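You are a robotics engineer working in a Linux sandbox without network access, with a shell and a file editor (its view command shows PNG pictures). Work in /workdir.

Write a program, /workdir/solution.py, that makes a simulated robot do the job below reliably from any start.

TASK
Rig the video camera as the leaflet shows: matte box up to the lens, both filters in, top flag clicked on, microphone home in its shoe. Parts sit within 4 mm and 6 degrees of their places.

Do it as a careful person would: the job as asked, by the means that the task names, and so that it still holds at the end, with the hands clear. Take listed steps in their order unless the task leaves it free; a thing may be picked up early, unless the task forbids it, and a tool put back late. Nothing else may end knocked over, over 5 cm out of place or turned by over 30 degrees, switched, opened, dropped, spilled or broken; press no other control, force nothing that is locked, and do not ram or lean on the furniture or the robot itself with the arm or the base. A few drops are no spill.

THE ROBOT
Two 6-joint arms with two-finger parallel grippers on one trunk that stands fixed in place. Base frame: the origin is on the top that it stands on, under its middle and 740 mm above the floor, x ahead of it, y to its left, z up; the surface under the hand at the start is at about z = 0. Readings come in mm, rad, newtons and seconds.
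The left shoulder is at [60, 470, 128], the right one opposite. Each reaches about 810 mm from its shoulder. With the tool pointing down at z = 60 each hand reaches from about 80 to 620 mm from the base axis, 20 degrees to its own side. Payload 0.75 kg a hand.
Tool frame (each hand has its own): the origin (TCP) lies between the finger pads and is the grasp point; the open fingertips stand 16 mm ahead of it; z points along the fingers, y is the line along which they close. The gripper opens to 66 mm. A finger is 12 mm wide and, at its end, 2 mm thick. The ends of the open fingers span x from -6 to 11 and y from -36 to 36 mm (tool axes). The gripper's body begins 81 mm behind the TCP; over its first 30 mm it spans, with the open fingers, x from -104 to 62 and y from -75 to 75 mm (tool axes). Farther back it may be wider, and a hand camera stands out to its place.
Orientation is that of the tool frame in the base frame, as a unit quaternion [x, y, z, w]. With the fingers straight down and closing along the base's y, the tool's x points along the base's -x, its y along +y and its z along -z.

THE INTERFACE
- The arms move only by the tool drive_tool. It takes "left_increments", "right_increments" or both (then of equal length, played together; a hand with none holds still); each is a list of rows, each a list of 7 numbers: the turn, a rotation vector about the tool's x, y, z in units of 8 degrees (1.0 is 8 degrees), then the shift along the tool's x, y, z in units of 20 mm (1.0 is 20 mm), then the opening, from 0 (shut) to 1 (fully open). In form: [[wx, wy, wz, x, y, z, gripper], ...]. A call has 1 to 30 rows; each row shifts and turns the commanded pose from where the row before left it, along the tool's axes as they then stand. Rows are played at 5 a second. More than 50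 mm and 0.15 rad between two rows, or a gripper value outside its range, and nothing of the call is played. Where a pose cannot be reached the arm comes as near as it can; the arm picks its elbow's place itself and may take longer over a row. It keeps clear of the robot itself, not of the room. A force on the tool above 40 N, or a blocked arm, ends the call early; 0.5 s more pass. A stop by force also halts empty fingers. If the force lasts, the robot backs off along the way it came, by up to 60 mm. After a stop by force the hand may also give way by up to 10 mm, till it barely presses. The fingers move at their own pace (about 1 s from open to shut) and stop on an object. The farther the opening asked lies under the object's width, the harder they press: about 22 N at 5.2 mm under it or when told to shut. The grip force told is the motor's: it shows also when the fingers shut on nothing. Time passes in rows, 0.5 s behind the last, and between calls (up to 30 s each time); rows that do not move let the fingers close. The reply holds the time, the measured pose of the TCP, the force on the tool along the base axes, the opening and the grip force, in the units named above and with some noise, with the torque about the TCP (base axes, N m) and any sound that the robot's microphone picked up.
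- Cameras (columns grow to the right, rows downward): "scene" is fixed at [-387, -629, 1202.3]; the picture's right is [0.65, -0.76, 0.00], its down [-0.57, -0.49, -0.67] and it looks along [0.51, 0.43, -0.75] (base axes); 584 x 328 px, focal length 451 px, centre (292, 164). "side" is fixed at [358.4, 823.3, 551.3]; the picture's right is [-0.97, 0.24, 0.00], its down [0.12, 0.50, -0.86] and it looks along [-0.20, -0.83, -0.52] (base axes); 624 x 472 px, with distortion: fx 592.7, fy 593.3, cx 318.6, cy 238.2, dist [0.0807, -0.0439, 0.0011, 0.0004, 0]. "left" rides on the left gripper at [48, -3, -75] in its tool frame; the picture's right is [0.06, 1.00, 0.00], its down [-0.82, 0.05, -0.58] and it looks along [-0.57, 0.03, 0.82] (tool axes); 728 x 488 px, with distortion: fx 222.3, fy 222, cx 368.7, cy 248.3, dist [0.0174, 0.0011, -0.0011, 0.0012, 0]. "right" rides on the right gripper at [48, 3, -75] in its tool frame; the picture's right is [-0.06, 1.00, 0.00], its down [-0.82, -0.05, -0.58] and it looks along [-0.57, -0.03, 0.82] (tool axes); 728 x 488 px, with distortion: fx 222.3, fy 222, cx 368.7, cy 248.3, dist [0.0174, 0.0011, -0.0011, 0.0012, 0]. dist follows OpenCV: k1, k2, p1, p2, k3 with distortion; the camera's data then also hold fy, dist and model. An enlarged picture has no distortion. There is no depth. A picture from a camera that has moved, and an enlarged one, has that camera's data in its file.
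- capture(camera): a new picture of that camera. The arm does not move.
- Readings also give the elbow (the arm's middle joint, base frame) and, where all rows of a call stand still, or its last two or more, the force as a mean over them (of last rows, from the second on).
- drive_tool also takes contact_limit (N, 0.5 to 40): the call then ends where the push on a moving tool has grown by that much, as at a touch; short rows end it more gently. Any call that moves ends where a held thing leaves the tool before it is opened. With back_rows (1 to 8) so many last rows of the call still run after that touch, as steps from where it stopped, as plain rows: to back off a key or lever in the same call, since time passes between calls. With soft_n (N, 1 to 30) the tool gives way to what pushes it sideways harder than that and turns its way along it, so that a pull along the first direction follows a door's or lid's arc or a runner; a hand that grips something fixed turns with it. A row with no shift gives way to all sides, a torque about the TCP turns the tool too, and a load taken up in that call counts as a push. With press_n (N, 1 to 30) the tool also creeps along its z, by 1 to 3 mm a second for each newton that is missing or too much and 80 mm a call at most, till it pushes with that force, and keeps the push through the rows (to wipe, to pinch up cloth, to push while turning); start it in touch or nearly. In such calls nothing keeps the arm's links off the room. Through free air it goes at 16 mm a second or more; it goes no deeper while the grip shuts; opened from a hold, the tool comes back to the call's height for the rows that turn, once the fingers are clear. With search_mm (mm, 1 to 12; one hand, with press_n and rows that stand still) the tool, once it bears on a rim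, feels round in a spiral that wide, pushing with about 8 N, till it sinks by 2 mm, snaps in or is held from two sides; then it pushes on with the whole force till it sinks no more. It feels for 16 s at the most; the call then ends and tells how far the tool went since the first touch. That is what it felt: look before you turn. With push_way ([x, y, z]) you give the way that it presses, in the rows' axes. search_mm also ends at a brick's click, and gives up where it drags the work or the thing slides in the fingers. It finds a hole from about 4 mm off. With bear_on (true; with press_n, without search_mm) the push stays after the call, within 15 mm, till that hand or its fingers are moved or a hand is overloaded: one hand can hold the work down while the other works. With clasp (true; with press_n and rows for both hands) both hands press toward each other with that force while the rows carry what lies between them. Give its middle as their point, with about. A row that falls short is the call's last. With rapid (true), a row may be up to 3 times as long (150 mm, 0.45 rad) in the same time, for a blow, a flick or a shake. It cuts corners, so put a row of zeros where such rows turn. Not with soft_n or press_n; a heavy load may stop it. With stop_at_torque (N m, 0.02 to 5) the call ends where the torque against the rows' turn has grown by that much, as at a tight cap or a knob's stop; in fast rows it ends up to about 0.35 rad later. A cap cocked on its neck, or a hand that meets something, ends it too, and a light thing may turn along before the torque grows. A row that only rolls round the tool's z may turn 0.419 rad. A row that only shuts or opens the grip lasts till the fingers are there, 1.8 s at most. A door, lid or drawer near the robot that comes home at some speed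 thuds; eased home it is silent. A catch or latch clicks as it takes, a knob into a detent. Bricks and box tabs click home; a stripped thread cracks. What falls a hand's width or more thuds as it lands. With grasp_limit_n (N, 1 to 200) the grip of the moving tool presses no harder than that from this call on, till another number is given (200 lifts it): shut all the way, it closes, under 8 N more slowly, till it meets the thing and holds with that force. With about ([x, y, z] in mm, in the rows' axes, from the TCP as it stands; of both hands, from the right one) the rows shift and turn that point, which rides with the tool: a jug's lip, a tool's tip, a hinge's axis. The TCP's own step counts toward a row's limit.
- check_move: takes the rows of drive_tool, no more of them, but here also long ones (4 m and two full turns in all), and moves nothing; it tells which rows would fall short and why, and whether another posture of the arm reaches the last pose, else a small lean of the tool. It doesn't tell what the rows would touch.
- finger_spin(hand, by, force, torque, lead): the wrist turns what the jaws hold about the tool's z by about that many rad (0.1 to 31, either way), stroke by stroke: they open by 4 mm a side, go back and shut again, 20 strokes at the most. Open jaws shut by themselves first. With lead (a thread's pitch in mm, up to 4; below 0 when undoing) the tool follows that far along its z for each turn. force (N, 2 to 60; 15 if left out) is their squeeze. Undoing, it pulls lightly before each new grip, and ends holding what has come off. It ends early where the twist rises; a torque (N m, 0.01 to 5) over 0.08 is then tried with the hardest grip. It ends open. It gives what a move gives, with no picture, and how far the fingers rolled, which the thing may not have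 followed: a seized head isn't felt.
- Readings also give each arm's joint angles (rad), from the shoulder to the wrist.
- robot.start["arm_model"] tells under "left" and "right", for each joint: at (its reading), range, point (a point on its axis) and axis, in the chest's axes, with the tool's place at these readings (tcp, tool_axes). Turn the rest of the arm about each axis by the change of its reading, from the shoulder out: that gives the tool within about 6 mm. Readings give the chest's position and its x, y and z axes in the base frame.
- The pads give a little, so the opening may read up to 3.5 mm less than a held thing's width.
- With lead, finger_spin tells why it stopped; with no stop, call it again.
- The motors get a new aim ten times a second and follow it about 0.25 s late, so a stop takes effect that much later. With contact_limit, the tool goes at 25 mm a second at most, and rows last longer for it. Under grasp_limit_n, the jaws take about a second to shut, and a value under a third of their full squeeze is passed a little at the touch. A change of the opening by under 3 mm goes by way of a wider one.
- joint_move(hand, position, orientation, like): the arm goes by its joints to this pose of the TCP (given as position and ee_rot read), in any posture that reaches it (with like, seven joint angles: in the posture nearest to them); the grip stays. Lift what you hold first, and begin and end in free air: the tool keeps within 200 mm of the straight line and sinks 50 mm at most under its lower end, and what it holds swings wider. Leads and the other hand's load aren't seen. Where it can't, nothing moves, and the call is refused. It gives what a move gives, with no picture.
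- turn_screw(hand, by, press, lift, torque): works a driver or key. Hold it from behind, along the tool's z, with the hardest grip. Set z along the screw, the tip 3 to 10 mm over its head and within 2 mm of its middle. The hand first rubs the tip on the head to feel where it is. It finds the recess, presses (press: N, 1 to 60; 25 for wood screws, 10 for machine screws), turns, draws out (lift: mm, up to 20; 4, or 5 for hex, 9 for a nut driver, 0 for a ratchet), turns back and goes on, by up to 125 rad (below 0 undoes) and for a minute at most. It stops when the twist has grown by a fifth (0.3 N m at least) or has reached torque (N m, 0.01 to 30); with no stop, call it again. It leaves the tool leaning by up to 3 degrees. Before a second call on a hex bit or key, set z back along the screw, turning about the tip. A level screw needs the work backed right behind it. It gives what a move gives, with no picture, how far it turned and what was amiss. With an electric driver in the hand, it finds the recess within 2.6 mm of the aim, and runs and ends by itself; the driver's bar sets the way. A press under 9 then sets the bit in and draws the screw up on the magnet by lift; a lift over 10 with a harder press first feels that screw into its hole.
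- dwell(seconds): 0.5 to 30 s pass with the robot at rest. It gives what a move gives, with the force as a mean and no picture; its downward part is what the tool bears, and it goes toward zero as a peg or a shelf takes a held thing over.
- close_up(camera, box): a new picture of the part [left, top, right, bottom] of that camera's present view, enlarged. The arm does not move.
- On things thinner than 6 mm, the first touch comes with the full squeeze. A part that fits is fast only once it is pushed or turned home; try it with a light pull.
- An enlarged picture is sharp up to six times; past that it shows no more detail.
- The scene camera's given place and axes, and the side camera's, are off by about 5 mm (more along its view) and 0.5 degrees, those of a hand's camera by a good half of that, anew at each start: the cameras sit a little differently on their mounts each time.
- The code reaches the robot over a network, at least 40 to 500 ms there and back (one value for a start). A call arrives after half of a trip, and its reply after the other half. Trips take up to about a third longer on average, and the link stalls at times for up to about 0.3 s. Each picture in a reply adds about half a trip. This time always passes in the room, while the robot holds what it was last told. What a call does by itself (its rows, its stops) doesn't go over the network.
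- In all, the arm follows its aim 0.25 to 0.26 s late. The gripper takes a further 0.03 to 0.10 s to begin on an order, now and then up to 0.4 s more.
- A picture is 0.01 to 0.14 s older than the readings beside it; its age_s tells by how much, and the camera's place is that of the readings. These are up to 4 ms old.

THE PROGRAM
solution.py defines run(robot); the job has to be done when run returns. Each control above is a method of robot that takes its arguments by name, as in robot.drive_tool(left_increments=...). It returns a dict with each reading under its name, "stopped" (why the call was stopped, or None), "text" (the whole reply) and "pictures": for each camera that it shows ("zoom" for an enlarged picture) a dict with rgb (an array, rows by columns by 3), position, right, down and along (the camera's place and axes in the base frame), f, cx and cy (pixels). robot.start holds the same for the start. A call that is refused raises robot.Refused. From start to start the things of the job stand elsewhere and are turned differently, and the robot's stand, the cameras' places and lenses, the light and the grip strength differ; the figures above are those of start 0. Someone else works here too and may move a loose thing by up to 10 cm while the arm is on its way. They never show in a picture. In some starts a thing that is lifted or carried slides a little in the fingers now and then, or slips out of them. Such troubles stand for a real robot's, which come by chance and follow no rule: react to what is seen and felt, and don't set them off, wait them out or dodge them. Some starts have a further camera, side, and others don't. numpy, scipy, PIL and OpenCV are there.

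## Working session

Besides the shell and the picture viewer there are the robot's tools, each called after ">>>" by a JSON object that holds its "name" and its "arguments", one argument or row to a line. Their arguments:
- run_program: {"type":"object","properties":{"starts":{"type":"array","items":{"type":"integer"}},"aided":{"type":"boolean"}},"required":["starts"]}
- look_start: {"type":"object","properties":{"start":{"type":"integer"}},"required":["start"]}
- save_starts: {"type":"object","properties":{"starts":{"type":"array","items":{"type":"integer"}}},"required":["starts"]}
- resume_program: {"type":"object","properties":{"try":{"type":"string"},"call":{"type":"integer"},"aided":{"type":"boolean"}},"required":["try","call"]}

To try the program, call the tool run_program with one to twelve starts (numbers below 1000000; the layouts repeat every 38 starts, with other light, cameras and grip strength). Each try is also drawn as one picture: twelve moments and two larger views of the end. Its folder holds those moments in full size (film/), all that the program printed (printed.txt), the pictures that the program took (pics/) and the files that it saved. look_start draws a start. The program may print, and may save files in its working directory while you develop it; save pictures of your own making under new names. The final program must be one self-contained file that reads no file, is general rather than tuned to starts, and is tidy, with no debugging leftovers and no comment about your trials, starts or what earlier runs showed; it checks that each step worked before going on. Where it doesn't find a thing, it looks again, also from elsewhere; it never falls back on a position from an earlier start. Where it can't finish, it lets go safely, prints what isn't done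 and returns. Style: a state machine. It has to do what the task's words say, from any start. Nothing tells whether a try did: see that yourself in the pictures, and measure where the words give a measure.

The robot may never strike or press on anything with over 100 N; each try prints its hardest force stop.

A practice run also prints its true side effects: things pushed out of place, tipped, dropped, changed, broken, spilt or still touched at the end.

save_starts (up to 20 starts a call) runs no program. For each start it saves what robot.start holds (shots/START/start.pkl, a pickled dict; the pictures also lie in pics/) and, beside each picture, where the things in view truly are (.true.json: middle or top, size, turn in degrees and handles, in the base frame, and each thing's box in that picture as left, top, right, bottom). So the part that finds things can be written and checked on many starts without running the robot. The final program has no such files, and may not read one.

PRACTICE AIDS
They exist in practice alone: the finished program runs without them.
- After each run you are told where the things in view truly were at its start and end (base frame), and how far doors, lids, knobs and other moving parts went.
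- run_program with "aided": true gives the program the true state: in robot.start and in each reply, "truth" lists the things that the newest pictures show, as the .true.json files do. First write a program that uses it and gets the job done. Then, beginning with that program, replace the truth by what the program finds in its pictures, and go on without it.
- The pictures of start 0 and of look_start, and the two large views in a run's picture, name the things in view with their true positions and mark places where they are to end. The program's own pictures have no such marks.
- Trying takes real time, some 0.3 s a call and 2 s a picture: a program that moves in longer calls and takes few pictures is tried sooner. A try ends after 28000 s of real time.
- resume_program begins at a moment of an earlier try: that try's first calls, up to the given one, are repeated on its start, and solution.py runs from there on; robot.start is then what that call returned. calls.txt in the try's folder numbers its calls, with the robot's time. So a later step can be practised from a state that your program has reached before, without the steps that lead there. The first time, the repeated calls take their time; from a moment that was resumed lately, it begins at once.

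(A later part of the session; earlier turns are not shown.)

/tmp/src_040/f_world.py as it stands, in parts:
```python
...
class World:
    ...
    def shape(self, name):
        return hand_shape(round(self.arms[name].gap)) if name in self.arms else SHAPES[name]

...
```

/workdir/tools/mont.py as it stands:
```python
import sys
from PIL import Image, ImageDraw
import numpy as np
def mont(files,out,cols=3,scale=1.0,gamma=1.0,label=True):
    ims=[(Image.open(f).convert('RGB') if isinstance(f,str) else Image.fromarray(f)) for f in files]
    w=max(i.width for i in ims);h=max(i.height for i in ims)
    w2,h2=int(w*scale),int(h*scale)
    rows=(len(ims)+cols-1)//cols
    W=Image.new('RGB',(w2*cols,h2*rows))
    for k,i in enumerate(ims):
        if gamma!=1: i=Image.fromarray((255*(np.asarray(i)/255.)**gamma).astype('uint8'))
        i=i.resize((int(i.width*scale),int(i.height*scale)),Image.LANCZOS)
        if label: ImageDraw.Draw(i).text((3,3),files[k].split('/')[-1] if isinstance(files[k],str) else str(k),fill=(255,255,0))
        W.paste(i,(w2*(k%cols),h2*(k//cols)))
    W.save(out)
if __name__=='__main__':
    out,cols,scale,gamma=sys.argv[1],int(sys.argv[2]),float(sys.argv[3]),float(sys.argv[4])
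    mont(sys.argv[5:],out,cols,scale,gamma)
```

```bash
cd /workdir; cat src/m_job.py src/h_plan.py
```

```text
# --------------------------------------------------------------------- job

class Job:
    """The state machine: each state does one step, checks it, and returns the next state or raises a Setback."""

    def __init__(self, robot):
        self.robot = robot
        self.arms = {hand: Arm(robot, hand) for hand in OTHER}
        self.world = World(self.arms)
        self.vision = Vision(robot, self.world)
        self.hands = Hands(self.world, self.vision)
        self.finder = Finder(self.hands)
        self.name = self.work = self.origin = self.errand = self.target = None
        self.flag_fast = self.reviewed = False
        self.attempts, self.refits = collections.Counter(), collections.Counter()
        self.setbacks = self.fumbles = 0

    def run(self):
        state, ways_out = self.survey, {self.give_up: self.retire, self.retire: self.report, self.report: None}
        while state:
            try:
                state = state()
            except (Setback, self.robot.Refused, ValueError, IndexError) as setback:
                print(f'{state.__name__}: {setback}')
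                self.setbacks += 1
                state = ways_out.get(state, self.recover if self.setbacks < 16 else self.give_up)

    def mounted(self, name):
        return name in self.world.things() and self.world.parent[name] == PLACES[name][0]

    def seated(self, name, mm):
        """Whether a part is that near its place; the flag must also have been heard to click."""
        miss, fast = self.hands.miss(name), name != 'flag' or self.flag_fast
        return self.mounted(name) and fast and norm(miss[:3]) < mm and norm(miss[3:]) < 5 * DEG

    def holding(self):
        return self.work is not None and self.world.parent[self.work.name] == self.work.hand

    def eye_part(self):
        """Has the working hand's camera confirm the part where it lies; tells what it saw."""
        parent = self.world.parent[self.name]
        return self.vision.look(self.work.hand, [parent, self.name] if parent in SHAPES else [self.name])

    def eye_load(self):
        """Checks, by the fingers' gap and a picture, that the part is in the hand."""
        if not self.work.gauge():
            raise Setback(f'the {TITLES[self.name]} is not held as it should be')

    def let_go(self, parent):
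        """Opens the hand on a part that rests on `parent`, and draws back from it."""
        work = self.work
        work.arm.grip(min(work.grip.opening, work.grip.width + (6 if work.name == 'blue' else 10)))
        self.world.attach(work.name, parent)
        self.world.loosen(work.name, spread6(1.5, 1.5), shift(*SHAPES[work.name].middle))
        self.hands.glide(work.hand, backed(self.world.where(work.hand), 45), pace=6, free=False)
        work.arm.opening, self.fumbles = Arm.FULL_GAP, 0

    def put_down(self, parent, place):
        """Lowers the held part onto a place, given in the frame of what will bear it, and lets go."""
        work, world = self.work, self.world
        place = world.where(parent) @ place
        above = shift(z=LIFT) @ place @ world.where(work.hand, work.name)
        self.hands.goto(work.hand, world.joints_for(work.hand, above))
        work.gauge()
        work.move(shift(z=-1) @ place @ world.where(work.hand, work.name))
        self.let_go(parent)

    # States

    def survey(self):
        """Finds the rig, takes each arm's bearings from it, and finds the parts."""
        self.hands.park(*self.arms)
        if not self.finder.find(['leaflet', 'rig']) and 'rig' in self.world.lost:
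            raise Setback('the video camera was not found')
        self.world.unsettle('rig', 2, 1)
        for hand in self.arms:
            if not self.finder.orient(hand):
                self.finder.lose('rig')
                raise Setback(f'the {hand} hand does not see the video camera')
            self.hands.park(hand)
        if self.work is None:
            self.world.bench = self.world.where('rig')[:2, 3] + BENCH
        self.finder.find(['red', 'blue', 'box', 'mic', 'flag'])
        for hand in self.arms:
            self.hands.park(hand)
            self.vision.look(hand, [name for name in self.world.things() if name != 'leaflet'])
        return self.choose

    def choose(self):
        """Picks the first part, in the leaflet's order, that is not in its place."""
        self.name = next((name for name in PARTS if not self.seated(name, 2.2 if self.refits[name] < 2 else 3.5)), None)
        if self.name is None:
            return self.report if self.reviewed else self.review
        self.attempts[self.name] += 1
        self.refits[self.name] += self.mounted(self.name)
        if self.attempts[self.name] > 14:
            return self.give_up
        if self.name == 'box' and self.mounted('flag'):
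            self.name = 'flag'
        self.reviewed = False
        if not self.finder.find(['rig', self.name]):
            raise Setback(f'the {TITLES[self.name]} or the video camera was not found')
        if self.hands.engaged(self.name):
            self.world.attach(self.name, PLACES[self.name][0])
        return self.plan

    def plan(self):
        """Chooses a hand and a grip: to fit the part at once, else to set it down better, else to drag it clear."""
        hands, name = self.hands, self.name
        hands.park(*self.arms)
        ways = [(self.carry, lambda: hands.choose_grip(name, hands.options(name))),
                (self.set_down, lambda: hands.choose_layover(name, hands.options(name), PARTS[name].ups))]
        if self.world.parent[name] is None:
            wedged = name in self.finder.fallen and self.fumbles == 2
            ways.insert(0 if wedged else 2, (self.drag, lambda: hands.choose_drag(name)))
        for errand, choose in ways:
            chosen = choose()
            if chosen:
                self.errand, self.work, self.target = errand, Fitting(hands, name, *chosen[:2]), chosen[2]
                return self.approach
        raise Setback(f'no hand gets at the {TITLES[name]}')

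    def approach(self):
        """Brings the open fingers round the part, looking at it again at each step."""
        work, world = self.work, self.world
        self.hands.failed_grips.append((work.hand, world.joints_for(work.hand, work.pick_up())))
        work.arm.opening = work.grip.opening
        self.hands.goto(work.hand, world.joints_for(work.hand, work.pick_up(STANDOFF)))
        for back, pace in ((22, 7), (0, 3)):
            if self.name not in self.eye_part() or self.hands.glide(work.hand, work.pick_up(back), pace=pace):
                return self.relocate
        if self.name not in self.eye_part() or norm((work.pick_up() - world.where(work.hand))[:3, 3]) > 7:
            return self.relocate
        self.hands.trim(work.hand, work.pick_up(), np.eye(4), spread6((1.2, 0.8, 1.2), 0.7))
        return self.drag if self.errand == self.drag else self.grasp

    def relocate(self):
        """The part is not where it was, or the hand did not get to it: backs off and looks afresh."""
        hand, last = self.work.hand, self.world.where(self.name)
        self.hands.glide(hand, backed(self.world.where(hand), 40), pace=7, free=False)
        self.hands.goto(hand, Room(self.world, hand).raised(self.work.arm.q, 90, 50))
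        seen = self.eye_part()
        self.fumbles = self.fumbles + 1 if self.name in seen else 0
        if not seen:
            self.finder.lose(self.name)
        elif self.name not in seen:
            self.finder.drop(self.name, last)
        if self.name not in self.finder.fallen:
            self.finder.spot(hand, [self.name])
        if not self.finder.find([self.name]):
            self.finder.drop(self.name, last)
        return self.choose

    def drag(self):
        """Draws a part that no hand can get round into the open, with the shut fingertips on its back."""
        work, hands = self.work, self.hands
        start, end = (shift(z=-4) @ T @ work.grip.pose for T in (self.world.where(self.name), self.target))
        work.arm.creep(hands.stations(work.hand, [start, end]), 4, False, (-3 * Z, PAD))
        hands.glide(work.hand, backed(self.world.where(work.hand), 45), pace=6, free=False)
        work.arm.opening, self.fumbles = Arm.FULL_GAP, 0
        self.finder.drop(self.name, self.target)
        return self.choose

    def grasp(self):
        """Shuts the fingers on the part. One that is on the rig already only needs to be pushed home."""
        work, world, mounted = self.work, self.world, self.mounted(self.name)
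        work.arm.grip(0)
        work.arm.clicked, self.fumbles = False, 0
        self.origin = world.parent[self.name], world.value[self.name]
        world.attach(self.name, work.hand)
        self.eye_load()
        self.hands.failed_grips.clear()
        self.finder.fallen.pop(self.name, None)
        return self.observe if mounted else self.lift

    def lift(self):
        """Raises the part till it is clear of what it stood on or in."""
        work = self.work
        for height, enough in ((LIFT, 8), (20, 0), (20, 0), (20, 0)):
            if Room(self.world, work.hand, alone=True).clearance(work.arm.q) < enough:
                work.move(shift(z=height) @ self.world.where(work.hand), pace=3)
                self.eye_load()
        return self.errand

    def set_down(self):
        """Leaves a part that lay badly, or sits badly in the hand, on the table, to take it anew."""
        work, ups = self.work, PARTS[self.name].ups
        if work.slipped():
            ups = ups + [unit(k * Z - work.hold()[:3, 2]) for k in (3, 1, 0)]
        self.hands.park(OTHER[work.hand])
        chosen = self.hands.choose_layover(self.name, [work.as_held()], ups)
        parent, place = (None, chosen[2]) if chosen else self.origin
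        self.hands.failed_spots.append((self.world.where(parent) @ place)[:3, 3])
        self.put_down(parent, place)
        self.hands.failed_spots.pop()
        if parent is None:
            self.finder.fallen[self.name] = place
        return self.choose

    def carry(self):
        """Brings the part to its opening, with a halt on the way to see that it still sits well."""
        work, free = self.work, OTHER[self.work.hand]
        if not any(self.vision.look(camera, ['rig']) for camera in (free, *self.vision.fixed, work.hand)):
            self.finder.lose('rig')
        if not self.finder.find(['rig'], [free]):
            raise Setback('the video camera was not found')
        self.hands.park(free)
        for out in (36, 14, 14):
            if work.slipped() and not self.hands.choose_grip(self.name, [work.as_held()]):
                return self.set_down
            q = self.world.joints_for(work.hand, shift(z=out * (self.name == 'mic')) @ work.goal(-out))
            if abs(q - work.arm.q) @ Arm.LEVER > 15 and (out < 20 or work.arm.leeway(q) > 0.1):
                self.hands.goto(work.hand, q)
                self.eye_load()
                work.look(work.hand)
        return self.observe

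    def observe(self):
        """Brings the free hand's camera to the opening, and lines the part up with it."""
        work = self.work
        reserved = [self.world.joints_for(work.hand, work.goal(work.part.slide))]
        before = self.hands.home(self.name, work.part.slide + 4)
        self.hands.watch(OTHER[work.hand], (self.name, work.host), apply(before, work.part.nose),
                         work.part.across @ before[:3, :3].T, reserved)
        work.inspect()
        if not work.engaged():
            work.line_up()
        return self.insert

    def insert(self):
        """Slides the part in, one measured step at a time."""
        work = self.work
        if work.nearly_home():
            return self.seat
        if work.balks > 14:
            raise Setback(f'the {TITLES[self.name]} does not go in')
        work.advance()
        return self.insert

    def seat(self):
        """Presses the part, harder each time, till it is seen at its stop and, if it is the flag, has clicked."""
        work = self.work
        for attempt in range(7):
            waiting = self.name == 'flag' and not self.flag_fast
            work.press(2 + attempt * (2.0 if waiting else 0.3))
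            self.flag_fast |= self.name == 'flag' and work.arm.clicked
            if work.shortfall() < 0.7 + 0.25 * attempt and (self.flag_fast or not waiting):
                break
        return self.release

    def release(self):
        """Lets go, and measures where the part has stayed."""
        self.let_go(self.work.host)
        self.work.inspect()
        return self.check_box

    def check_box(self):
        """Takes a close look at how the matte box meets the lens, since it slides at a touch."""
        world, hand = self.world, self.work.hand
        self.hands.park(OTHER[hand])
        spot = apply(world.where('rig'), LENS_FRONT)
        self.hands.watch(hand, ('box', 'rig'), spot, world.where('rig')[:3, :1].T)
        world.loosen('box', spread6((1.5, 0.3, 0.3), 0.4), shift(*SHAPES['box'].middle))
        for radius in (130, 70):
            self.vision.look(hand, ['rig', 'box'], spot + radius * directions(30))
            if self.hands.engaged('box'):
                self.hands.confine('box')
        return self.choose

    def review(self):
        """Sees that each part is still on the finished rig, and takes the hands away."""
        hands = self.work.hand, OTHER[self.work.hand]
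        for name, part in PARTS.items():
            self.world.loosen(name, spread6(0.1 + 0.5 * abs(part.way), 0.2))
        seen = self.vision.look(hands[0], ['rig', *PARTS])
        for hand in hands:
            for name in PARTS:
                spot = apply(self.world.where(name), SHAPES[name].middle)
                if name not in seen and self.hands.watch(hand, (name, 'rig'), spot, np.eye(3)):
                    seen += self.vision.look(hand, ['rig', *PARTS]) + self.vision.look(hand, [name])
            self.hands.park(hand)
        for name in reversed(PARTS):
            if name not in seen:
                self.finder.drop(name, self.world.where(name))
        self.reviewed = True
        return self.choose

    def recover(self):
        """After a setback: goes on with a part that is still held, else starts afresh."""
        work = self.work
        if self.holding() and work.held():
            known = work.gauge()
            if work.engaged() and not (known and work.back_out()):
                return self.release
            self.work = Fitting(self.hands, self.name, work.hand, work.grip)
            self.fumbles += 1
            if self.fumbles > 1:
                self.errand = self.set_down
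            return self.lift if known else self.set_down
        if self.holding():
            self.let_go(None)
            self.finder.drop(self.name, self.world.where(self.name))
            self.finder.find([self.name])
        elif self.name in self.finder.fallen and self.name in self.world.things():
            self.finder.drop(self.name, self.world.where(self.name))
        return self.survey

    def give_up(self):
        """Puts a held part back where it came from, unless it has entered its opening."""
        if self.holding() and self.work.held() and not self.work.engaged():
            self.put_down(*self.origin)
        return self.retire

    def retire(self):
        """Lowers what is still held onto whatever lies under it, lets go, and takes the hands away."""
        work = self.work
        if self.holding():
            room, T = Room(self.world, work.hand), self.world.where(work.hand)
            while work.held() and T[2, 3] > 0 and room.clearance(self.world.joints_for(work.hand, T)) > 4:
                T = shift(z=-4) @ T
            self.hands.glide(work.hand, T, pace=6, free=False)
            self.let_go(work.host if work.held() and work.engaged() else None)
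        self.hands.park(*self.arms)
        return self.report

    def report(self):
        undone = [TITLES[name] for name in PARTS if not self.seated(name, 4)]
        print('Not in place: ' + ', '.join(undone) if undone else 'The video camera is rigged.')


def run(robot):
    Job(robot).run()
# ---------------------------------------------------------------- planning

def separation(a, A, b, B, enough):
    """About how far apart two placed shapes are, if it is less than `enough`."""
    T = inv(B) @ A
    if (-b.depth(apply(T, [a.middle]))[0] - a.reach > enough
            or -a.depth(apply(inv(T), [b.middle]))[0] - b.reach > enough):
        return enough
    return min(enough, -b.depth(apply(T, a.skin)).max(), -a.depth(apply(inv(T), b.skin)).max())


class Room:
    """The space that one arm can move in: with what it carries, or empty and opened to a given gap."""

    AMPLE = 28.0

    def __init__(self, world, hand, gap=None, padding=0, alone=False, reserved=()):
        self.world, self.hand, self.arm = world, hand, world.arms[hand]
        self.carried = [(hand_shape(round(gap or self.arm.gap), padding), np.eye(4))] + ([] if gap else self.load(hand))
        self.fixed = [(TRUNK, np.eye(4), 12.0)]
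        self.fixed += [(SHAPES[name], world.where(name), 8.0 if name == 'leaflet' else 0.0) for name in world.things()
                       if world.root(name) not in world.arms]
        other = OTHER[hand]
        for q in [] if alone else [world.arms[other].q, *reserved]:
            T = world.hand_frames(other, q)[0]
            self.fixed += [(shape, B, 15.0) for shape, B in world.limbs(other, q) + [(world.shape(other), T)]]
            self.fixed += [(shape, T @ B, 0.0) for shape, B in self.load(other)]

    def load(self, hand):
        return [(SHAPES[name], self.world.where(name, hand)) for name in SHAPES if self.world.root(name) == hand]

    def clearance(self, q):
        """How far the arm and what it carries stay from everything else in that posture."""
        T = self.world.hand_frames(self.hand, q)[0]
        pedestal, upper, fore = self.world.limbs(self.hand, q)
        carried = [(shape, T @ B) for shape, B in self.carried]
        least = self.AMPLE
        for shape, A in carried:
            P = apply(A, shape.points)
            least = min(least, P[:, 2].min(), (self.world.bench[1] - P[:, :2]).min())
            for own in (pedestal, upper):
                least = separation(shape, A, *own, least + 6) - 6
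        for shape, A in carried + [upper, fore]:
            for other, B, margin in self.fixed:
                least = separation(shape, A, other, B, least + margin) - margin
        return least

    def raised(self, q, up, back):
        """The posture with the wrist higher and drawn in, and the tool as it was if the wrist allows."""
        T, _, points = self.arm.frames(q)
        wrist = points[3] - self.arm.shoulder
        out = norm(wrist[:2])
        moved = np.r_[wrist[:2] * max(out - back, min(out, 230)) / out, min(wrist[2] + up, 470)]
        moved[:2] *= min(1, np.sqrt(580 ** 2 - moved[2] ** 2) / norm(moved[:2]))
        return np.clip(self.arm.inverse(shift(*(moved - wrist)) @ T), self.arm.low, self.arm.high)

    def route(self, goal, thorough=True):
        """Stations of a free way from where the arm is to the goal, or None."""
        a = self.arm.q
        nodes = np.array([a, goal] + [self.raised(a + s * (goal - a), up, back)
                                      for s in (0, 0.5, 1) for up in (40, 110, 220) for back in (0, 110, 300)])
        stations = self.link(nodes, self.AMPLE - 3)
        if stations is None and thorough:
            more = np.repeat(nodes[:2], 20, 0) + np.random.default_rng(0).normal(0, 0.25, (40, 6))
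            more = [q for q in np.clip(more, self.arm.low, self.arm.high) if self.clearance(q) > 14]
            stations = self.link(np.array([*nodes, *more]), 12)
        return stations

    def link(self, nodes, berth):
        """The shortest way from the first node to the second, by any of the others, that keeps that berth."""
        ends = np.array([self.clearance(q) for q in nodes[:2]])

        def free(i, j):
            for q in self.arm.between(nodes[i], nodes[j], 22, 0.15):
                needed = (ends - 3 + 0.1 * norm((q - nodes[:2]) * Arm.LEVER)).min()
                if self.clearance(q) < min(needed, berth):
                    return False
            return True

        cost, checked = cdist(nodes * Arm.LEVER, nodes * Arm.LEVER) + 60, set()
        for _ in range(4 * len(nodes)):
            before = dijkstra(cost, indices=1, return_predecessors=True)[1]
            path = [0]
            while before[path[-1]] >= 0:
                path.append(before[path[-1]])
            if len(path) == 1:
                break
            for leg in zip(path, path[1:]):
                if leg not in checked and not free(*leg):
                    cost[leg] = cost[leg[::-1]] = 0
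                    break
                checked.add(leg)
            else:
                return nodes[path[1:]]
        return None

    def viewpoints(self, spot, distances):
        """Postures in which the hand's camera has the spot in its free view, each with the camera's pose."""
        mount = self.world.where(eye_of(self.hand), self.hand)
        for distance, height, bearing, dip in corners(distances, (15, 30, 50, 75), range(0, 360, 15), (3, 20, 52)):
            R = rot(bearing * DEG * Z) @ rot((90 + height + dip) * DEG * Y)
            ray = rot(bearing * DEG * Z) @ rot(height * DEG * Y) @ X
            T = pose(R, spot - distance * ray - R @ mount[:3, 3])
            q = self.world.joints_for(self.hand, T)
            if self.arm.leeway(q) > 0.03 and abs(q[3]) < 2:
                yield q, T @ mount
```

View /workdir/runs/040_start174/film.png

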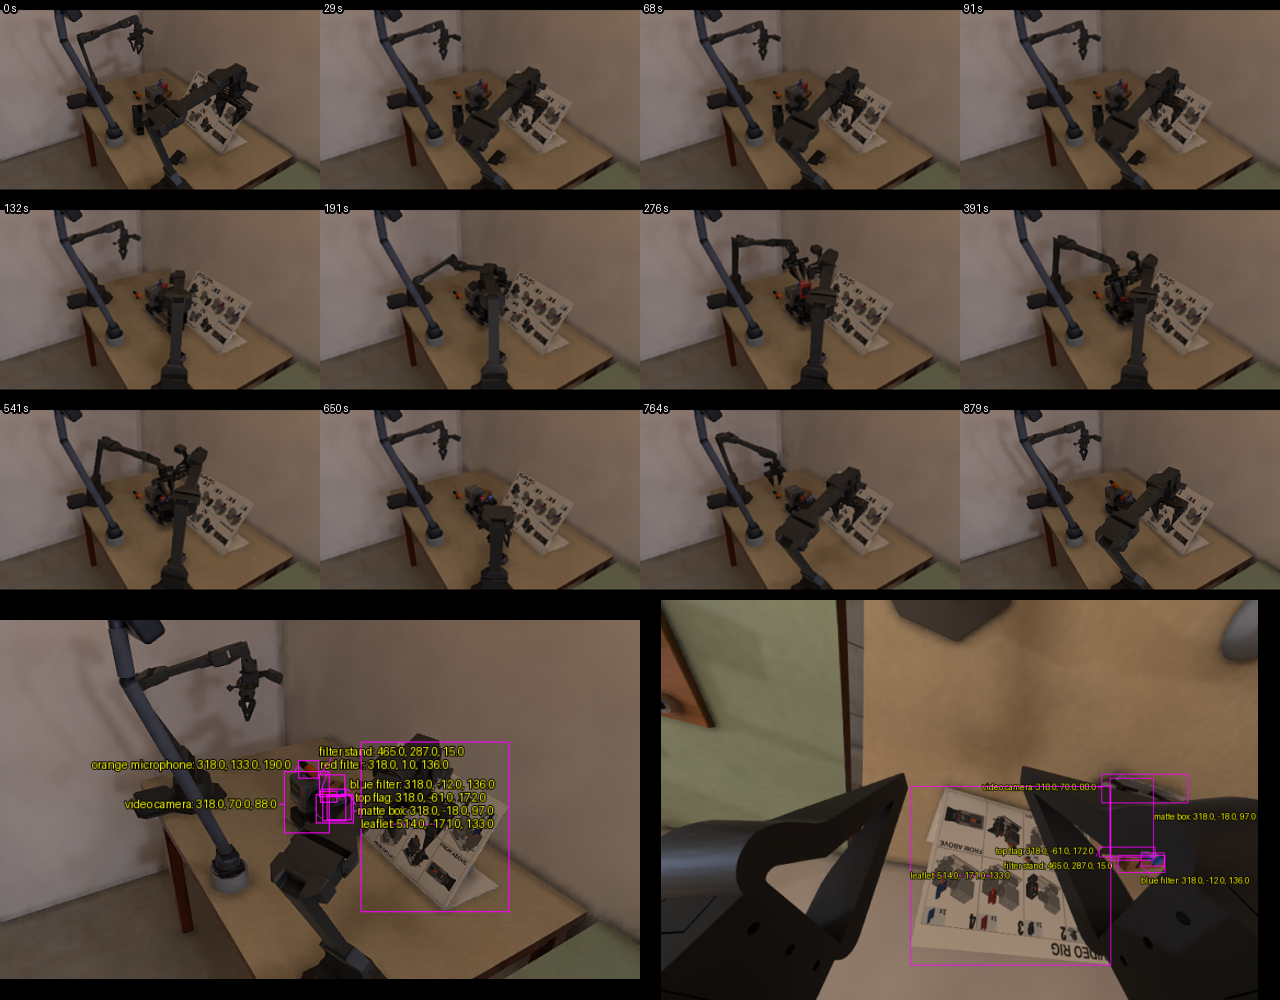

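```bash
cd /workdir; ls runs/040_start174/film; ls runs/040_start174/pics | grep -v -E "left|right|zoom" | head -40; ls runs/040_start174/pics | wc -l; cat tools/lg.sh; cat tools/dev.py | head -60
```

```text
00_0s.png
01_29s.png
02_68s.png
03_91s.png
04_132s.png
05_191s.png
06_276s.png
07_391s.png
08_541s.png
09_650s.png
10_764s.png
11_879s.png
000_scene.json
000_scene.png
000_side.json
000_side.png
006_scene.json
006_scene.png
009_scene.json
009_scene.png
013_side.json
013_side.png
016_side.json
016_side.png
043_scene.json
043_scene.png
045_scene.json
045_scene.png
047_scene.json
047_scene.png
049_scene.json
049_scene.png
052_side.json
052_side.png
444
#!/bin/bash
# lg.sh run from to [regex]
awk -v a=$2 -v b=$3 '{n=substr($1,2)+0} /^\[/ && n>=a && n<=b' /workdir/runs/$1/log.txt | grep -v "STATE insert" | grep -E "${4:-.}" | cut -c1-${5:-170}
import os
os.environ['OMP_NUM_THREADS']='1';os.environ['OPENBLAS_NUM_THREADS']='1'
import glob,json,pickle,time,sys
for _f in sorted(glob.glob('/workdir/src/*.py')): exec(compile(open(_f).read(),_f,'exec'))
sys.path.insert(0,'/workdir/tools')
from mont import mont
np.set_printoptions(suppress=True,precision=2,linewidth=200)
TRUE={'video camera':'rig','matte box':'box','red filter':'red','blue filter':'blue','top flag':'flag','orange microphone':'mic','filter stand':'stand','leaflet':'leaflet'}
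def truepose(t): return pose(rot(Z*t['yaw']*DEG),[t['centre'][0],t['centre'][1],t['foot_top_z'][0]])
def truth(s):
    th={}
    for f in glob.glob(f'/workdir/shots/{s%38}/pics/*.true.json'):
        for t in json.load(open(f))['things']: th[TRUE[t['name']]]=truepose(t)
    return th
def start(s): return pickle.load(open(f'/workdir/shots/{s}/start.pkl','rb'))
def campose(p):
    R=np.c_[p['right'],p['down'],p['along']];u,_,v=np.linalg.svd(R);return pose(u@v,p['position'])
def overlay(pic,shape,T,blockers=(),im=None,col=(0,255,0),gamma=.6,k=1):
    if im is None:
        im=np.uint8(255*(pic.rgb/255)**gamma)
        if k!=1: im=cv2.resize(im,None,fx=k,fy=k,interpolation=cv2.INTER_CUBIC)
    s=Sight(pic,shape,T,blockers,spacing=4/k)
    for u,v in (s.uv+.5)*k-.5:
        im[int(round(v)),int(round(u))]=col
    return im

Arm.allows=lambda s,*q: True
def load_world(d,call=None):
    S=pickle.load(open(glob.glob('/workdir/runs/'+d)[0]+'/snaps.pkl','rb'));W,A=pickle.loads(S[max(k for k in S if call is None or k<=call)])
    w=World.__new__(World);w.__dict__=W;w.arms={}
    for h in A: w.arms[h]=Arm.__new__(Arm);w.arms[h].__dict__=A[h]
    return w
def true_world(s):
    from types import SimpleNamespace as NS
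    r=NS(start=start(s));w=World({h:Arm(r,h) for h in OTHER});v=Vision(r,w)
    for n,T in truth(s).items():
        if n in IN_STAND: w.put(n,IN_STAND[n],spread6(1,1),'stand')
        else: w.put(n,T,spread6(1,1));w.lost.discard(n)
    w.bench=w.where("rig")[:2,3]+BENCH
    return w,v
```

```bash
cd /workdir; cat src/j_hands.py
```

```text
# ------------------------------------------------------------------- parts

PAD = np.array([3.5, 0, 12])
LIFT, STANDOFF = 40, 60

# The tool's pose on a part, the width between the pads, the opening to come with, and whether it serves for fitting.
Grip = collections.namedtuple('Grip', 'pose width opening fits')


def grips(point, closing, width, opening, fits=True, step=4):
    """Grips with the pads at `point`, leaning every way about the line along which they close."""
    frames = [rot(lean * DEG * closing) @ np.c_[np.cross(Z, side * closing), side * closing, -Z]
              for lean in range(-180, 180, step) for side in (1, -1)]
    return [Grip(pose(R, point - R @ PAD), width, opening, fits) for R in frames]


def backed(T, mm):
    """A tool pose drawn back and up by so much."""
    return shift(*(mm * unit(Z - T[:3, 2]))) @ T


class Part:
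    """How a part is held, which of its directions may be up when it is set down, and how it goes into its place.

    It slides along its axis `way` for `slide` mm, with the middle or a corner of its nose, `lead`, going first.
    It is canted by the rotation vector `cant` till, `bite` mm in, the whole nose has entered.
    """

    def __init__(self, holds, ups, way, slide, nose, bite, lead=0 * X, cant=0 * X):
        self.grips, self.ups = holds, ups
        self.way, self.slide, self.bite, self.cant = way, slide, bite, cant
        self.nose, self.lead = np.array(nose, float), nose + lead
        self.across = np.eye(3)[way == 0]


def filter_part(side):
    """A filter is fitted by the edges of its tab; one that has fallen may also be pinched by its frame."""
    by_tab = [grip._replace(fits=grip.pose[2, 2] < -0.35) for grip in grips((0, 21 * side, 96.5), Y, 26, 42)]
    rims = [(21 * side, 96), (-20 * side, 75), (0, 6), *itertools.product((-32, 32), (10, 40, 70))]
    pinches = [grip for y, z in rims for grip in grips((0, y, z), X, 8, 24, False, 15)]
    return Part(by_tab + pinches, [Z, X, -X], -Z, 81, (0, 0, 0), 7, 37 * side * Y, -3 * side * DEG * X)


BOX_GRIPS = grips((0, 0, 134.5), X, 55.8, 66) + [
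    grip for side in (-1, 1) for x, y, width in ((19, 44.5, 3), (-20, 35.5, 21))
    for grip in grips((x, y * side, 100), Y, width, width + 18, False, 10)]
FLAG_GRIPS = grips((-26.5, 0, 7.5), Y, 41.8, 58) + [
    grip for y in (-13, 0, 13) for grip in grips((-26.5, y, 10), X, 18, 32, False, 6)]
MIC_GRIPS = [grip._replace(pose=shift(z=30) @ turn(roll * DEG * X) @ grip.pose)
             for roll in range(-105, 106, 15) for grip in grips((-10, 0, -5), Y, 23.1, 42, step=6)]
PARTS = {'box': Part(BOX_GRIPS, [Z, Y, -Y], -X, 65.95, (-27.95, 0, 15.85), 6),
         'red': filter_part(-1),
         'blue': filter_part(1),
         'flag': Part(FLAG_GRIPS, [Z, X], -Z, 8.15, (-26.5, 0, 0), 3),
         'mic': Part(MIC_GRIPS, [Z, unit([0, 7, 1]), unit([0, -7, 1])], X, 30, (17.9, 0, 1.7), 5)}


class Hands:
    """Motions of the two hands, guided by the estimate."""

    def __init__(self, world, vision):
        self.world, self.vision, self.arms = world, vision, world.arms
        self.failed_grips, self.failed_spots = [], []

    def goto(self, hand, q):
        """Takes an arm to a posture by a free way."""
        stations = Room(self.world, hand).route(q)
        if stations is None:
            raise Setback(f'no free way for the {hand} arm')
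        self.arms[hand].travel(stations)

    def lookout(self, hand, bearing=20, radius=200):
        """A high posture that looks down on the table, turned inward by the bearing; by default that of rest."""
        arm = self.arms[hand]
        inward = -bearing * DEG * np.sign(arm.shoulder[1])
        ahead = pose(rot(np.pi * Y), (radius, 0, 130 + 0.2 * radius))
        return arm.inverse(shift(*arm.shoulder) @ turn(inward * Z) @ ahead)

    def park(self, *hands):
        for hand in hands:
            if abs(self.arms[hand].q - self.lookout(hand)).max() > 0.05:
                self.goto(hand, self.lookout(hand))

    def visit(self, room, postures):
        """Takes the first of the postures that an arm can reach with ample room; tells whether there was one."""
        for q in postures:
            stations = room.route(q, thorough=False) if room.clearance(q) > 20 else None
            if stations is not None:
                room.arm.travel(stations)
                return True
        return False

    def stations(self, hand, poses):
        """Joint angles along straight lines from where the hand is through the poses."""
        found, A = [], self.world.where(hand)
        for B in poses:
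            step = offset(inv(A) @ B)
            n = int(max(norm(step[:3]) / 10, norm(step[3:]) / 0.08)) + 1
            found += [self.world.joints_for(hand, A @ nudge(step * k / n)) for k in range(1, n + 1)]
            A = B
        return np.clip(found, self.arms[hand].low - 0.1, self.arms[hand].high + 0.1)

    def glide(self, hand, *poses, **manner):
        """Moves the hand along straight lines through the poses."""
        return self.arms[hand].creep(self.stations(hand, poses), **manner)

    def trim(self, hand, goal, frame, tolerance):
        """Nudges the fewest joints till a frame that rides with the hand is within the tolerances of its goal."""
        arm = self.arms[hand]
        for _ in range(5):
            T, axes, points = self.world.hand_frames(hand, arm.q)
            miss = offset(inv(T @ frame) @ goal @ frame) / tolerance
            if abs(miss).max() < 1:
                return
            J = adjoint(inv(T @ frame)) @ np.r_[np.cross(points, axes).T, axes.T] / tolerance[:, None]
            steps = [np.linalg.solve((J * used).T @ (J * used) + np.eye(6) / 0.03 ** 2, (J * used).T @ miss)
                     for used in corners(*[(0, 1)] * 6)[1:]]
            best = min(steps, key=lambda step: norm(miss - J @ step) ** 2 + 0.5 * np.count_nonzero(step))
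            arm.creep([arm.q + best])

    def home(self, name, out=0.0):
        """A part's place on the rig, or so far short of it."""
        host, place = PLACES[name]
        return self.world.where(host) @ place @ shift(*(-out * PARTS[name].way))

    def miss(self, name):
        """How far a part's middle is from its place, in the axes of that place: a shift and a turn."""
        middle = shift(*SHAPES[name].middle)
        return offset(inv(self.home(name) @ middle) @ self.world.where(name) @ middle)

    def lead(self, name):
        """Where a part's leading point is, counted from its place."""
        return apply(inv(self.home(name)) @ self.world.where(name), PARTS[name].lead) - PARTS[name].lead

    def depth(self, name):
        """How far a part has gone in."""
        return PARTS[name].slide + self.lead(name) @ PARTS[name].way

    def engaged(self, name):
        part, depth = PARTS[name], self.depth(name)
        return (1.5 < depth < part.slide + 5 and norm(part.across @ self.lead(name)) < 3.5 + 0.05 * depth
                and norm(self.miss(name)[3:]) < 0.3)

    def confine(self, name):
        """Takes in that a part which has entered its opening can only slide along it."""
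        part, (host, place), depth = PARTS[name], PLACES[name], max(self.depth(name), 3)
        root = adjoint(shift(*part.nose - depth / 2 * part.way)) * spread6(0.7 + 50 * abs(part.way), 50 / depth)
        T = place @ shift(*(depth - part.slide) * part.way)
        self.world.correct(name, host, T, np.linalg.inv(root @ root.T))

    def gets_at(self, hand, grip, q):
        """Whether the open hand has room in that posture: its fingers barely, its body with some to spare."""
        room = Room(self.world, hand, grip.opening, padding=7, alone=True)
        return self.arms[hand].leeway(q) > 0 and room.clearance(q) > -2.5

    def roomy(self, hand, grip, T):
        """Whether an arm has ample room, and is not folded tight, when it holds a part just above that pose."""
        q = self.world.joints_for(hand, shift(z=LIFT) @ T @ grip.pose)
        return q[2] < self.arms[hand].high[2] - 0.35 and Room(self.world, hand, grip.opening).clearance(q) > 15

    def best_grip(self, name, options, there, before, ask=True):
        """Of these hands and grips, that with most room and least stretch for taking a part by `before` to `there`.

        Gives the hand, the grip and `there`, or None. With `ask`, the robot has to confirm that it reaches the part.
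        """
        world, here, rough, rated = self.world, self.world.where(name), [], []
        held = world.root(name) in self.arms
        here, lifted = (before, before) if held else (here, shift(z=LIFT) @ here)
        for hand, grip in options:
            arm, poses = self.arms[hand], [T @ grip.pose for T in (here, there, lifted, before)]
            leans = np.arccos(np.clip([-T[2, 2] for T in poses], -1, 1))
            if leans.max() < 93 * DEG:
                qs = np.array([world.joints_for(hand, T) for T in poses])
                leeway, bends = min(arm.leeway(q) for q in qs), np.minimum(qs[:, 2] - arm.crook, 1.1)
                failures = sum(user == hand and abs(q - qs[0]).max() < 0.2 for user, q in self.failed_grips)
                ease = min(leeway, 0.25) + bends @ [0.2, 0, 0, 0.5] - 0.2 * leans.mean() - 0.3 * failures
                if leeway > 0:
                    rough.append((ease, hand, grip, qs))
        rough.sort(key=lambda entry: entry[0])
        while rough or rated:
            if rough and (not rated or rough[-1][0] > rated[-1][0]):
                ease, hand, grip, qs = rough.pop()
                coming, leaving = (Room(world, hand, gap, alone=True) for gap in (grip.opening, grip.width + 6))
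                standoff = world.joints_for(hand, backed(here @ grip.pose, STANDOFF))
                clear = min(coming.clearance(qs[0]), leaving.clearance(qs[1]), coming.clearance(standoff) - 10)
                if clear > -2.5 and self.gets_at(hand, grip, qs[0]):
                    rated.append((ease - 0.06 * max(7 - clear, 0), hand, grip, qs))
                    rated.sort(key=lambda entry: entry[0])
            else:
                _, hand, grip, qs = rated.pop()
                drawn_in = qs[0] + [0, 0, 0.02, 0, 0, 0]
                if held or not ask or self.arms[hand].allows(drawn_in, grip.opening):
                    return hand, grip, there
        return None

    def options(self, name):
        return list(itertools.product(self.arms, PARTS[name].grips))

    def choose_grip(self, name, options, ask=True):
        """That one of these hands and grips which best serves to fit the part, or None."""
        options = [(hand, grip) for hand, grip in options if grip.fits]
        return self.best_grip(name, options, self.home(name), self.home(name, PARTS[name].slide + 8), ask)

    def neighbours(self, name):
        """All else that stands on the table: shapes and poses."""
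        return [(TRUNK, np.eye(4)), *((PEDESTAL, shift(*arm.shoulder)) for arm in self.arms.values()),
                *((SHAPES[thing], self.world.where(thing)) for thing in self.world.things() if thing != name)]

    def layovers(self, name, ups):
        """Poses for a part at free places on the table, the handiest and those most like its final one first."""
        world, shape, home, found = self.world, SHAPES[name], self.home(name), []
        spots = corners(range(80, 521, 20), range(-520, 521, 20), [15])
        spots = spots[((spots[:, :2] > world.bench[0] + 130) & (spots[:, :2] < world.bench[1] - 140)).all(1)]
        for spot in self.failed_spots:
            spots = spots[norm(spots - spot) > 60]
        gaps = np.min([-other.depth(apply(inv(T), spots)) for other, T in self.neighbours(name)], 0) - shape.reach
        spots, gaps = spots[gaps > 12], gaps[gaps > 12]
        radii = np.array([norm((spots - arm.shoulder)[:, :2]) for arm in self.arms.values()])
        cramp = 10 * np.maximum(35 - gaps, 0) + 10 * np.maximum(240 - radii.min(0), 0)
        for stretch in (*radii, radii.max(0)):
            bother = abs(stretch - 330) + 3 * np.maximum(stretch - 560, 0) + 0.5 * norm(spots - home[:3, 3]) + cramp
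            order = np.argsort(bother)
            for k, up, yaw in itertools.product(order[distinct(spots[order], 70, 4)], ups, range(0, 360, 20)):
                T = turn(yaw * DEG * Z) @ shape.resting(up)
                T = shift(*(spots[k] - apply(T, shape.middle))[:2]) @ T
                found.append((3 * np.arccos(up[2]) + norm(rotvec(inv(home) @ T)) + 0.004 * bother[k], T))
        return [T for _, T in sorted(found, key=lambda entry: entry[0])]

    def usable(self, name, options):
        """Those of the hands and grips that can get at a part where it is."""
        world, here = self.world, self.world.where(name)
        return [(hand, grip) for hand, grip in options if world.root(name) == hand
                or (here @ grip.pose)[2, 2] < 0 and self.gets_at(hand, grip, world.joints_for(hand, here @ grip.pose))]

    def choose_layover(self, name, options, ups, height=0):
        """A hand, a grip and a pose in which to set a part down, if possible one to fit it from; or None.

        Where the hand cannot come down far enough, the pose is a finger's breadth above the table.
        """
        usable, second_best = self.usable(name, options), None
        for place in self.layovers(name, ups) if usable else ():
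            T = shift(z=height) @ place
            chosen = self.best_grip(name, usable[::len(usable) // 60 | 1], T, shift(z=LIFT) @ T)
            if not chosen or not self.roomy(*chosen):
                continue
            with self.world.supposing(name, place):
                if self.choose_grip(name, self.options(name), ask=False):
                    return chosen
            if not second_best and norm(offset(inv(self.world.where(name)) @ T) / spread6(60, 30)) > 1:
                second_best = chosen
        return second_best if second_best or height else self.choose_layover(name, options, ups, 13)

    def choose_drag(self, name):
        """A hand, a way to set its shut fingertips on a part, and a pose in the open to draw the part to; or None."""
        world, shape, here, ways = self.world, SHAPES[name], self.world.where(name), []
        others = self.neighbours(name)
        plumb = apply(here, shape.middle) + np.outer(np.linspace(1, -1, 200), shape.reach * Z)
        pads = plumb[(shape.depth(apply(inv(here), plumb)) > -6).argmax()]
        touches = [grip._replace(pose=inv(here) @ grip.pose) for closing in spokes(Z, 12)[:6]
                   for grip in grips(pads, closing, 0, 1, False, 15) if grip.pose[2, 2] < -0.7]
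        for way in spokes(Z, 16):
            path = [shift(*(mm * way)) @ here for mm in range(0, 91, 15)]
            gaps = np.array([min(separation(shape, T, *other, 60) for other in others) for T in path])
            middles = np.array([apply(T, shape.middle)[:2] for T in path])
            gaps = np.c_[gaps, middles - world.bench[0] - 100, world.bench[1] - middles - 100].min(1)
            last = np.cumprod(gaps > min(gaps[0] - 3, 2)).sum() - 1
            if last > 0:
                with world.supposing(name, path[last]):
                    ways.append((gaps[last] + 2 * min(len(self.usable(name, self.options(name)[::3])), 20), path[last]))
        for _, T in sorted(ways, key=lambda entry: -entry[0]):
            chosen = self.best_grip(name, itertools.product(self.arms, touches), T, shift(z=LIFT) @ T)
            if chosen:
                return chosen
        return None

    def watch(self, hand, names, spot, axes, reserved=()):
        """Brings a free hand to where its camera best shows how two things meet at a spot, along the given axes.

        What the other hand's camera sees is taken into account, and its reserved postures are kept free.
        """
        world, other = self.world, OTHER[hand]
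        scene = [(SHAPES[name], world.where(name), world.blockers(name, other, hand)) for name in names]

        def knowledge(C):
            ray = spot - C[:3, 3]
            focal = 5 * norm(ray)
            lens = Lens(focal, centre=300 - Lens(focal, centre=(0, 0)).project(apply(inv(C), spot)))
            covariance = np.outer(ray, ray) * 0.005 ** 2
            for shape, B, blockers in scene:
                sight = Sight(lens, shape, inv(C) @ B, seen_from(C, blockers), most=150, spacing=14)
                J = sight.across @ adjoint(inv(B) @ shift(*spot)) / sight.scale[:, None] / (0.4 + 0.002 * norm(ray))
                information = J.T @ (J * sight.weight[:, None]) + np.diag(spread6(2, 0.4) ** -2)
                covariance += np.linalg.inv(information)[:3, :3] + np.eye(3) / (1 + len(sight))
            return np.linalg.inv(covariance)

        known = 0.3 * knowledge(world.where(eye_of(other)))
        room = Room(world, hand, reserved=reserved)
        for distances in ((140, 190, 250), (330, 420, 520)):
            views = [(np.trace(axes @ np.linalg.inv(known + knowledge(C)) @ axes.T), q)
                     for q, C in room.viewpoints(spot, distances)]
            if self.visit(room, [q for _, q in sorted(views, key=lambda view: view[0])]):
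                return True
        return False

    def overlook(self, spot, radius, eyes):
        """Brings a hand's camera to a free view round a spot, unlike those from earlier eyes; tells which hand."""
        world = self.world
        around = spot + radius * directions(40) * [1, 1, 0.3]

        def fault(C, blockers):
            P = apply(inv(C), around)
            free = self.vision.lens[hand].inside(self.vision.lens[hand].project(P))
            for shape, B, grow in seen_from(C, blockers) + [(world.shape(hand), world.where(hand, eye_of(hand)), 1)]:
                free &= shape.hit(inv(B)[:3, 3], apply(inv(B), P), grow) > 1
            ray = C[:3, 3] - spot
            alike = any(unit(ray) @ unit(eye - spot) > 0.87 for eye in eyes)
            return alike - free.mean() - 0.2 * unit(ray)[2] + 0.001 * norm(ray)

        for hand in sorted(self.arms, key=lambda hand: norm(spot - self.arms[hand].shoulder)):
            self.park(OTHER[hand])
            room, others = Room(world, hand), world.blockers(None, None, hand)
            views = room.viewpoints(spot, 1.5 * radius + np.array([130, 210, 300]))
            if self.visit(room, [q for q, _ in sorted(views, key=lambda view: fault(view[1], others))]):
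                return hand
        return None
```

```bash
cd /workdir; python3 - <<'E'
import cv2,glob,numpy as np
fs=sorted(glob.glob('runs/040_start174/film/*.png'))
ims=[cv2.imread(f) for f in fs]
print(ims[0].shape)
H,W=ims[0].shape[:2]
# leaflet's lower right patch
x0,y0,x1,y1=[int(v) for v in (W*.70,H*.62,W*.80,H*.82)]
ref=cv2.cvtColor(ims[1],cv2.COLOR_BGR2GRAY)[y0:y1,x0:x1].astype(np.float32)
for f,im in zip(fs,ims):
    g=cv2.cvtColor(im,cv2.COLOR_BGR2GRAY)[y0:y1,x0:x1].astype(np.float32)
    print(f,cv2.phaseCorrelate(ref,g),abs(ref-g).mean())
E
grep -E "STATE" runs/040_start174/log.txt | grep -v "STATE insert" | cut -c1-100 | head -90
```

```text
(400, 640, 3)
runs/040_start174/film/00_0s.png ((-0.03681554249671137, 0.27553445825908085), 0.762313099205494) 5.358008
runs/040_start174/film/01_29s.png ((0.0, -7.105427357601002e-15), 1.000000000000746) 0.0
runs/040_start174/film/02_68s.png ((-0.00932895348415741, 0.0027459822755204755), 0.9904414290562272) 0.09238281
runs/040_start174/film/03_91s.png ((-0.010215257813939616, -0.00211011161054131), 0.9957772759720683) 0.08730469
runs/040_start174/film/04_132s.png ((-0.004387395295097463, -0.048964457617820756), 0.9965802872553468) 0.59628904
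runs/040_start174/film/05_191s.png ((0.682069808404659, 0.734547416999952), 0.4254683028906584) 4.8623047
runs/040_start174/film/06_276s.png ((1.026026256371793, 0.7607145611736783), 0.3624216869473457) 5.0267577
runs/040_start174/film/07_391s.png ((0.999406786583048, 0.8081132581500583), 0.35484220311045644) 5.049414
runs/040_start174/film/08_541s.png ((1.0025192819520115, 0.6781632141372071), 0.3592182707041502) 5.0623045
runs/040_start174/film/09_650s.png ((1.0549924708254963, 0.7619214488105328), 0.36037377677857874) 5.0132813
runs/040_start174/film/10_764s.png ((1.037594175270847, 0.8181475716883426), 0.36371258422732355) 4.9689455
runs/040_start174/film/11_879s.png ((0.9241437774953987, 0.732311238912601), 0.3959261793643236) 6.6359377
[0 0s] STATE survey None
[53 93s] STATE choose None
[53 93s] STATE plan box
[54 93s] STATE approach box
[62 117s] STATE grasp box
[64 118s] STATE lift box right gap 55.40 (0.1 0.1 -0.3 | 0.2 0.2 -0.1)
[66 124s] STATE carry box right gap 55.40 (0.2 0.1 -0.2 | 0.2 0.0 -0.2)
[73 134s] STATE observe box right gap 55.40 (-0.1 0.1 -0.7 | 0.1 0.7 -0.2)
[104 196s] STATE seat box right gap 55.40 (-0.0 0.1 -0.5 | 0.5 1.2 -0.0)
[108 201s] STATE release box right gap 55.40 (-0.1 0.1 -0.4 | 0.4 1.3 -0.0)
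[112 207s] STATE check_box box
[116 220s] STATE choose box
[116 220s] STATE plan red
[119 229s] STATE approach red
[128 249s] STATE grasp red
[130 251s] STATE lift red left gap 24.80 (0.2 0.1 -0.2 | 0.3 0.1 0.0)
[132 256s] STATE carry red left gap 24.80 (4.0 2.7 -1.5 | 1.3 -0.8 1.4)
[142 269s] STATE observe red left gap 24.60 (8.5 0.1 -11.0 | 0.6 0.3 0.9)
[153 295s] STATE recover red left gap 0.00 (8.9 0.2 -11.2 | 0.7 -0.6 0.9)
[166 332s] STATE survey red
[175 354s] STATE choose red
[175 354s] STATE plan red
[177 357s] STATE approach red
[184 374s] STATE grasp red
[186 375s] STATE observe red left gap 24.80 (1.1 -0.2 -0.6 | -0.2 0.4 -0.5)
[189 382s] STATE seat red left gap 24.80 (1.0 -0.3 -0.7 | -0.3 0.5 -0.6)
[197 393s] STATE release red left gap 24.80 (0.9 -0.3 -0.5 | -0.2 0.7 -0.6)
[201 400s] STATE check_box red
[205 413s] STATE choose red
[205 413s] STATE plan blue
[208 421s] STATE approach blue
[219 442s] STATE grasp blue
[221 444s] STATE lift blue left gap 24.80 (-0.0 -0.4 0.4 | -0.6 -0.4 0.0)
[223 449s] STATE carry blue left gap 24.80 (0.0 -0.3 0.4 | -0.3 -0.6 0.1)
[230 460s] STATE observe blue left gap 24.80 (-2.4 -0.1 -0.9 | 0.4 -0.5 0.6)
[263 523s] STATE seat blue left gap 24.80 (-2.2 -0.3 -1.3 | 0.4 3.7 0.4)
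[271 538s] STATE release blue left gap 24.80 (-1.9 -0.1 -1.1 | 0.6 5.1 0.3)
[275 544s] STATE check_box blue
[279 558s] STATE choose blue
[279 558s] STATE plan flag
[282 567s] STATE approach flag
[288 580s] STATE grasp flag
[290 582s] STATE lift flag right gap 41.40 (-0.7 0.1 0.3 | -0.2 -0.0 0.1)
[291 588s] STATE recover flag right gap 0.00 (-0.7 0.1 0.3 | -0.2 -0.0 0.1)
[300 616s] STATE survey flag
[309 642s] STATE choose flag
[309 642s] STATE plan flag
[311 646s] STATE approach flag
[318 661s] STATE grasp flag
[320 663s] STATE lift flag right gap 41.40 (-0.1 0.1 0.3 | -0.1 -0.0 -0.1)
[322 668s] STATE carry flag right gap 41.40 (-0.1 0.2 0.2 | -0.1 -0.0 -0.1)
[333 684s] STATE observe flag right gap 41.40 (0.5 0.2 -0.2 | -0.0 -3.5 -0.0)
[346 713s] STATE seat flag right gap 41.40 (0.5 0.2 -0.1 | -0.2 -3.7 -0.0)
[354 724s] STATE release flag right gap 41.40 (0.5 0.2 -0.0 | -0.1 -3.9 -0.1)
[358 732s] STATE check_box flag
[363 750s] STATE choose flag
[363 750s] STATE plan mic
[366 759s] STATE approach mic
[374 776s] STATE grasp mic
[376 778s] STATE lift mic left gap 21.60 (0.9 -0.2 0.3 | 0.2 -0.1 -0.9)
[378 783s] STATE carry mic left gap 21.60 (0.9 -0.3 0.4 | 0.2 0.0 -0.8)
[385 791s] STATE observe mic left gap 21.60 (1.0 -0.3 0.3 | 0.3 0.0 -0.8)
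[406 834s] STATE seat mic left gap 21.40 (0.9 -0.4 0.3 | -0.1 0.1 -0.5)
[410 839s] STATE release mic left gap 21.40 (0.9 -0.4 0.4 | -0.3 0.1 -0.5)
[414 846s] STATE check_box mic
[418 859s] STATE choose mic
[418 859s] STATE review None
[424 879s] STATE choose None
[424 879s] STATE report None
```

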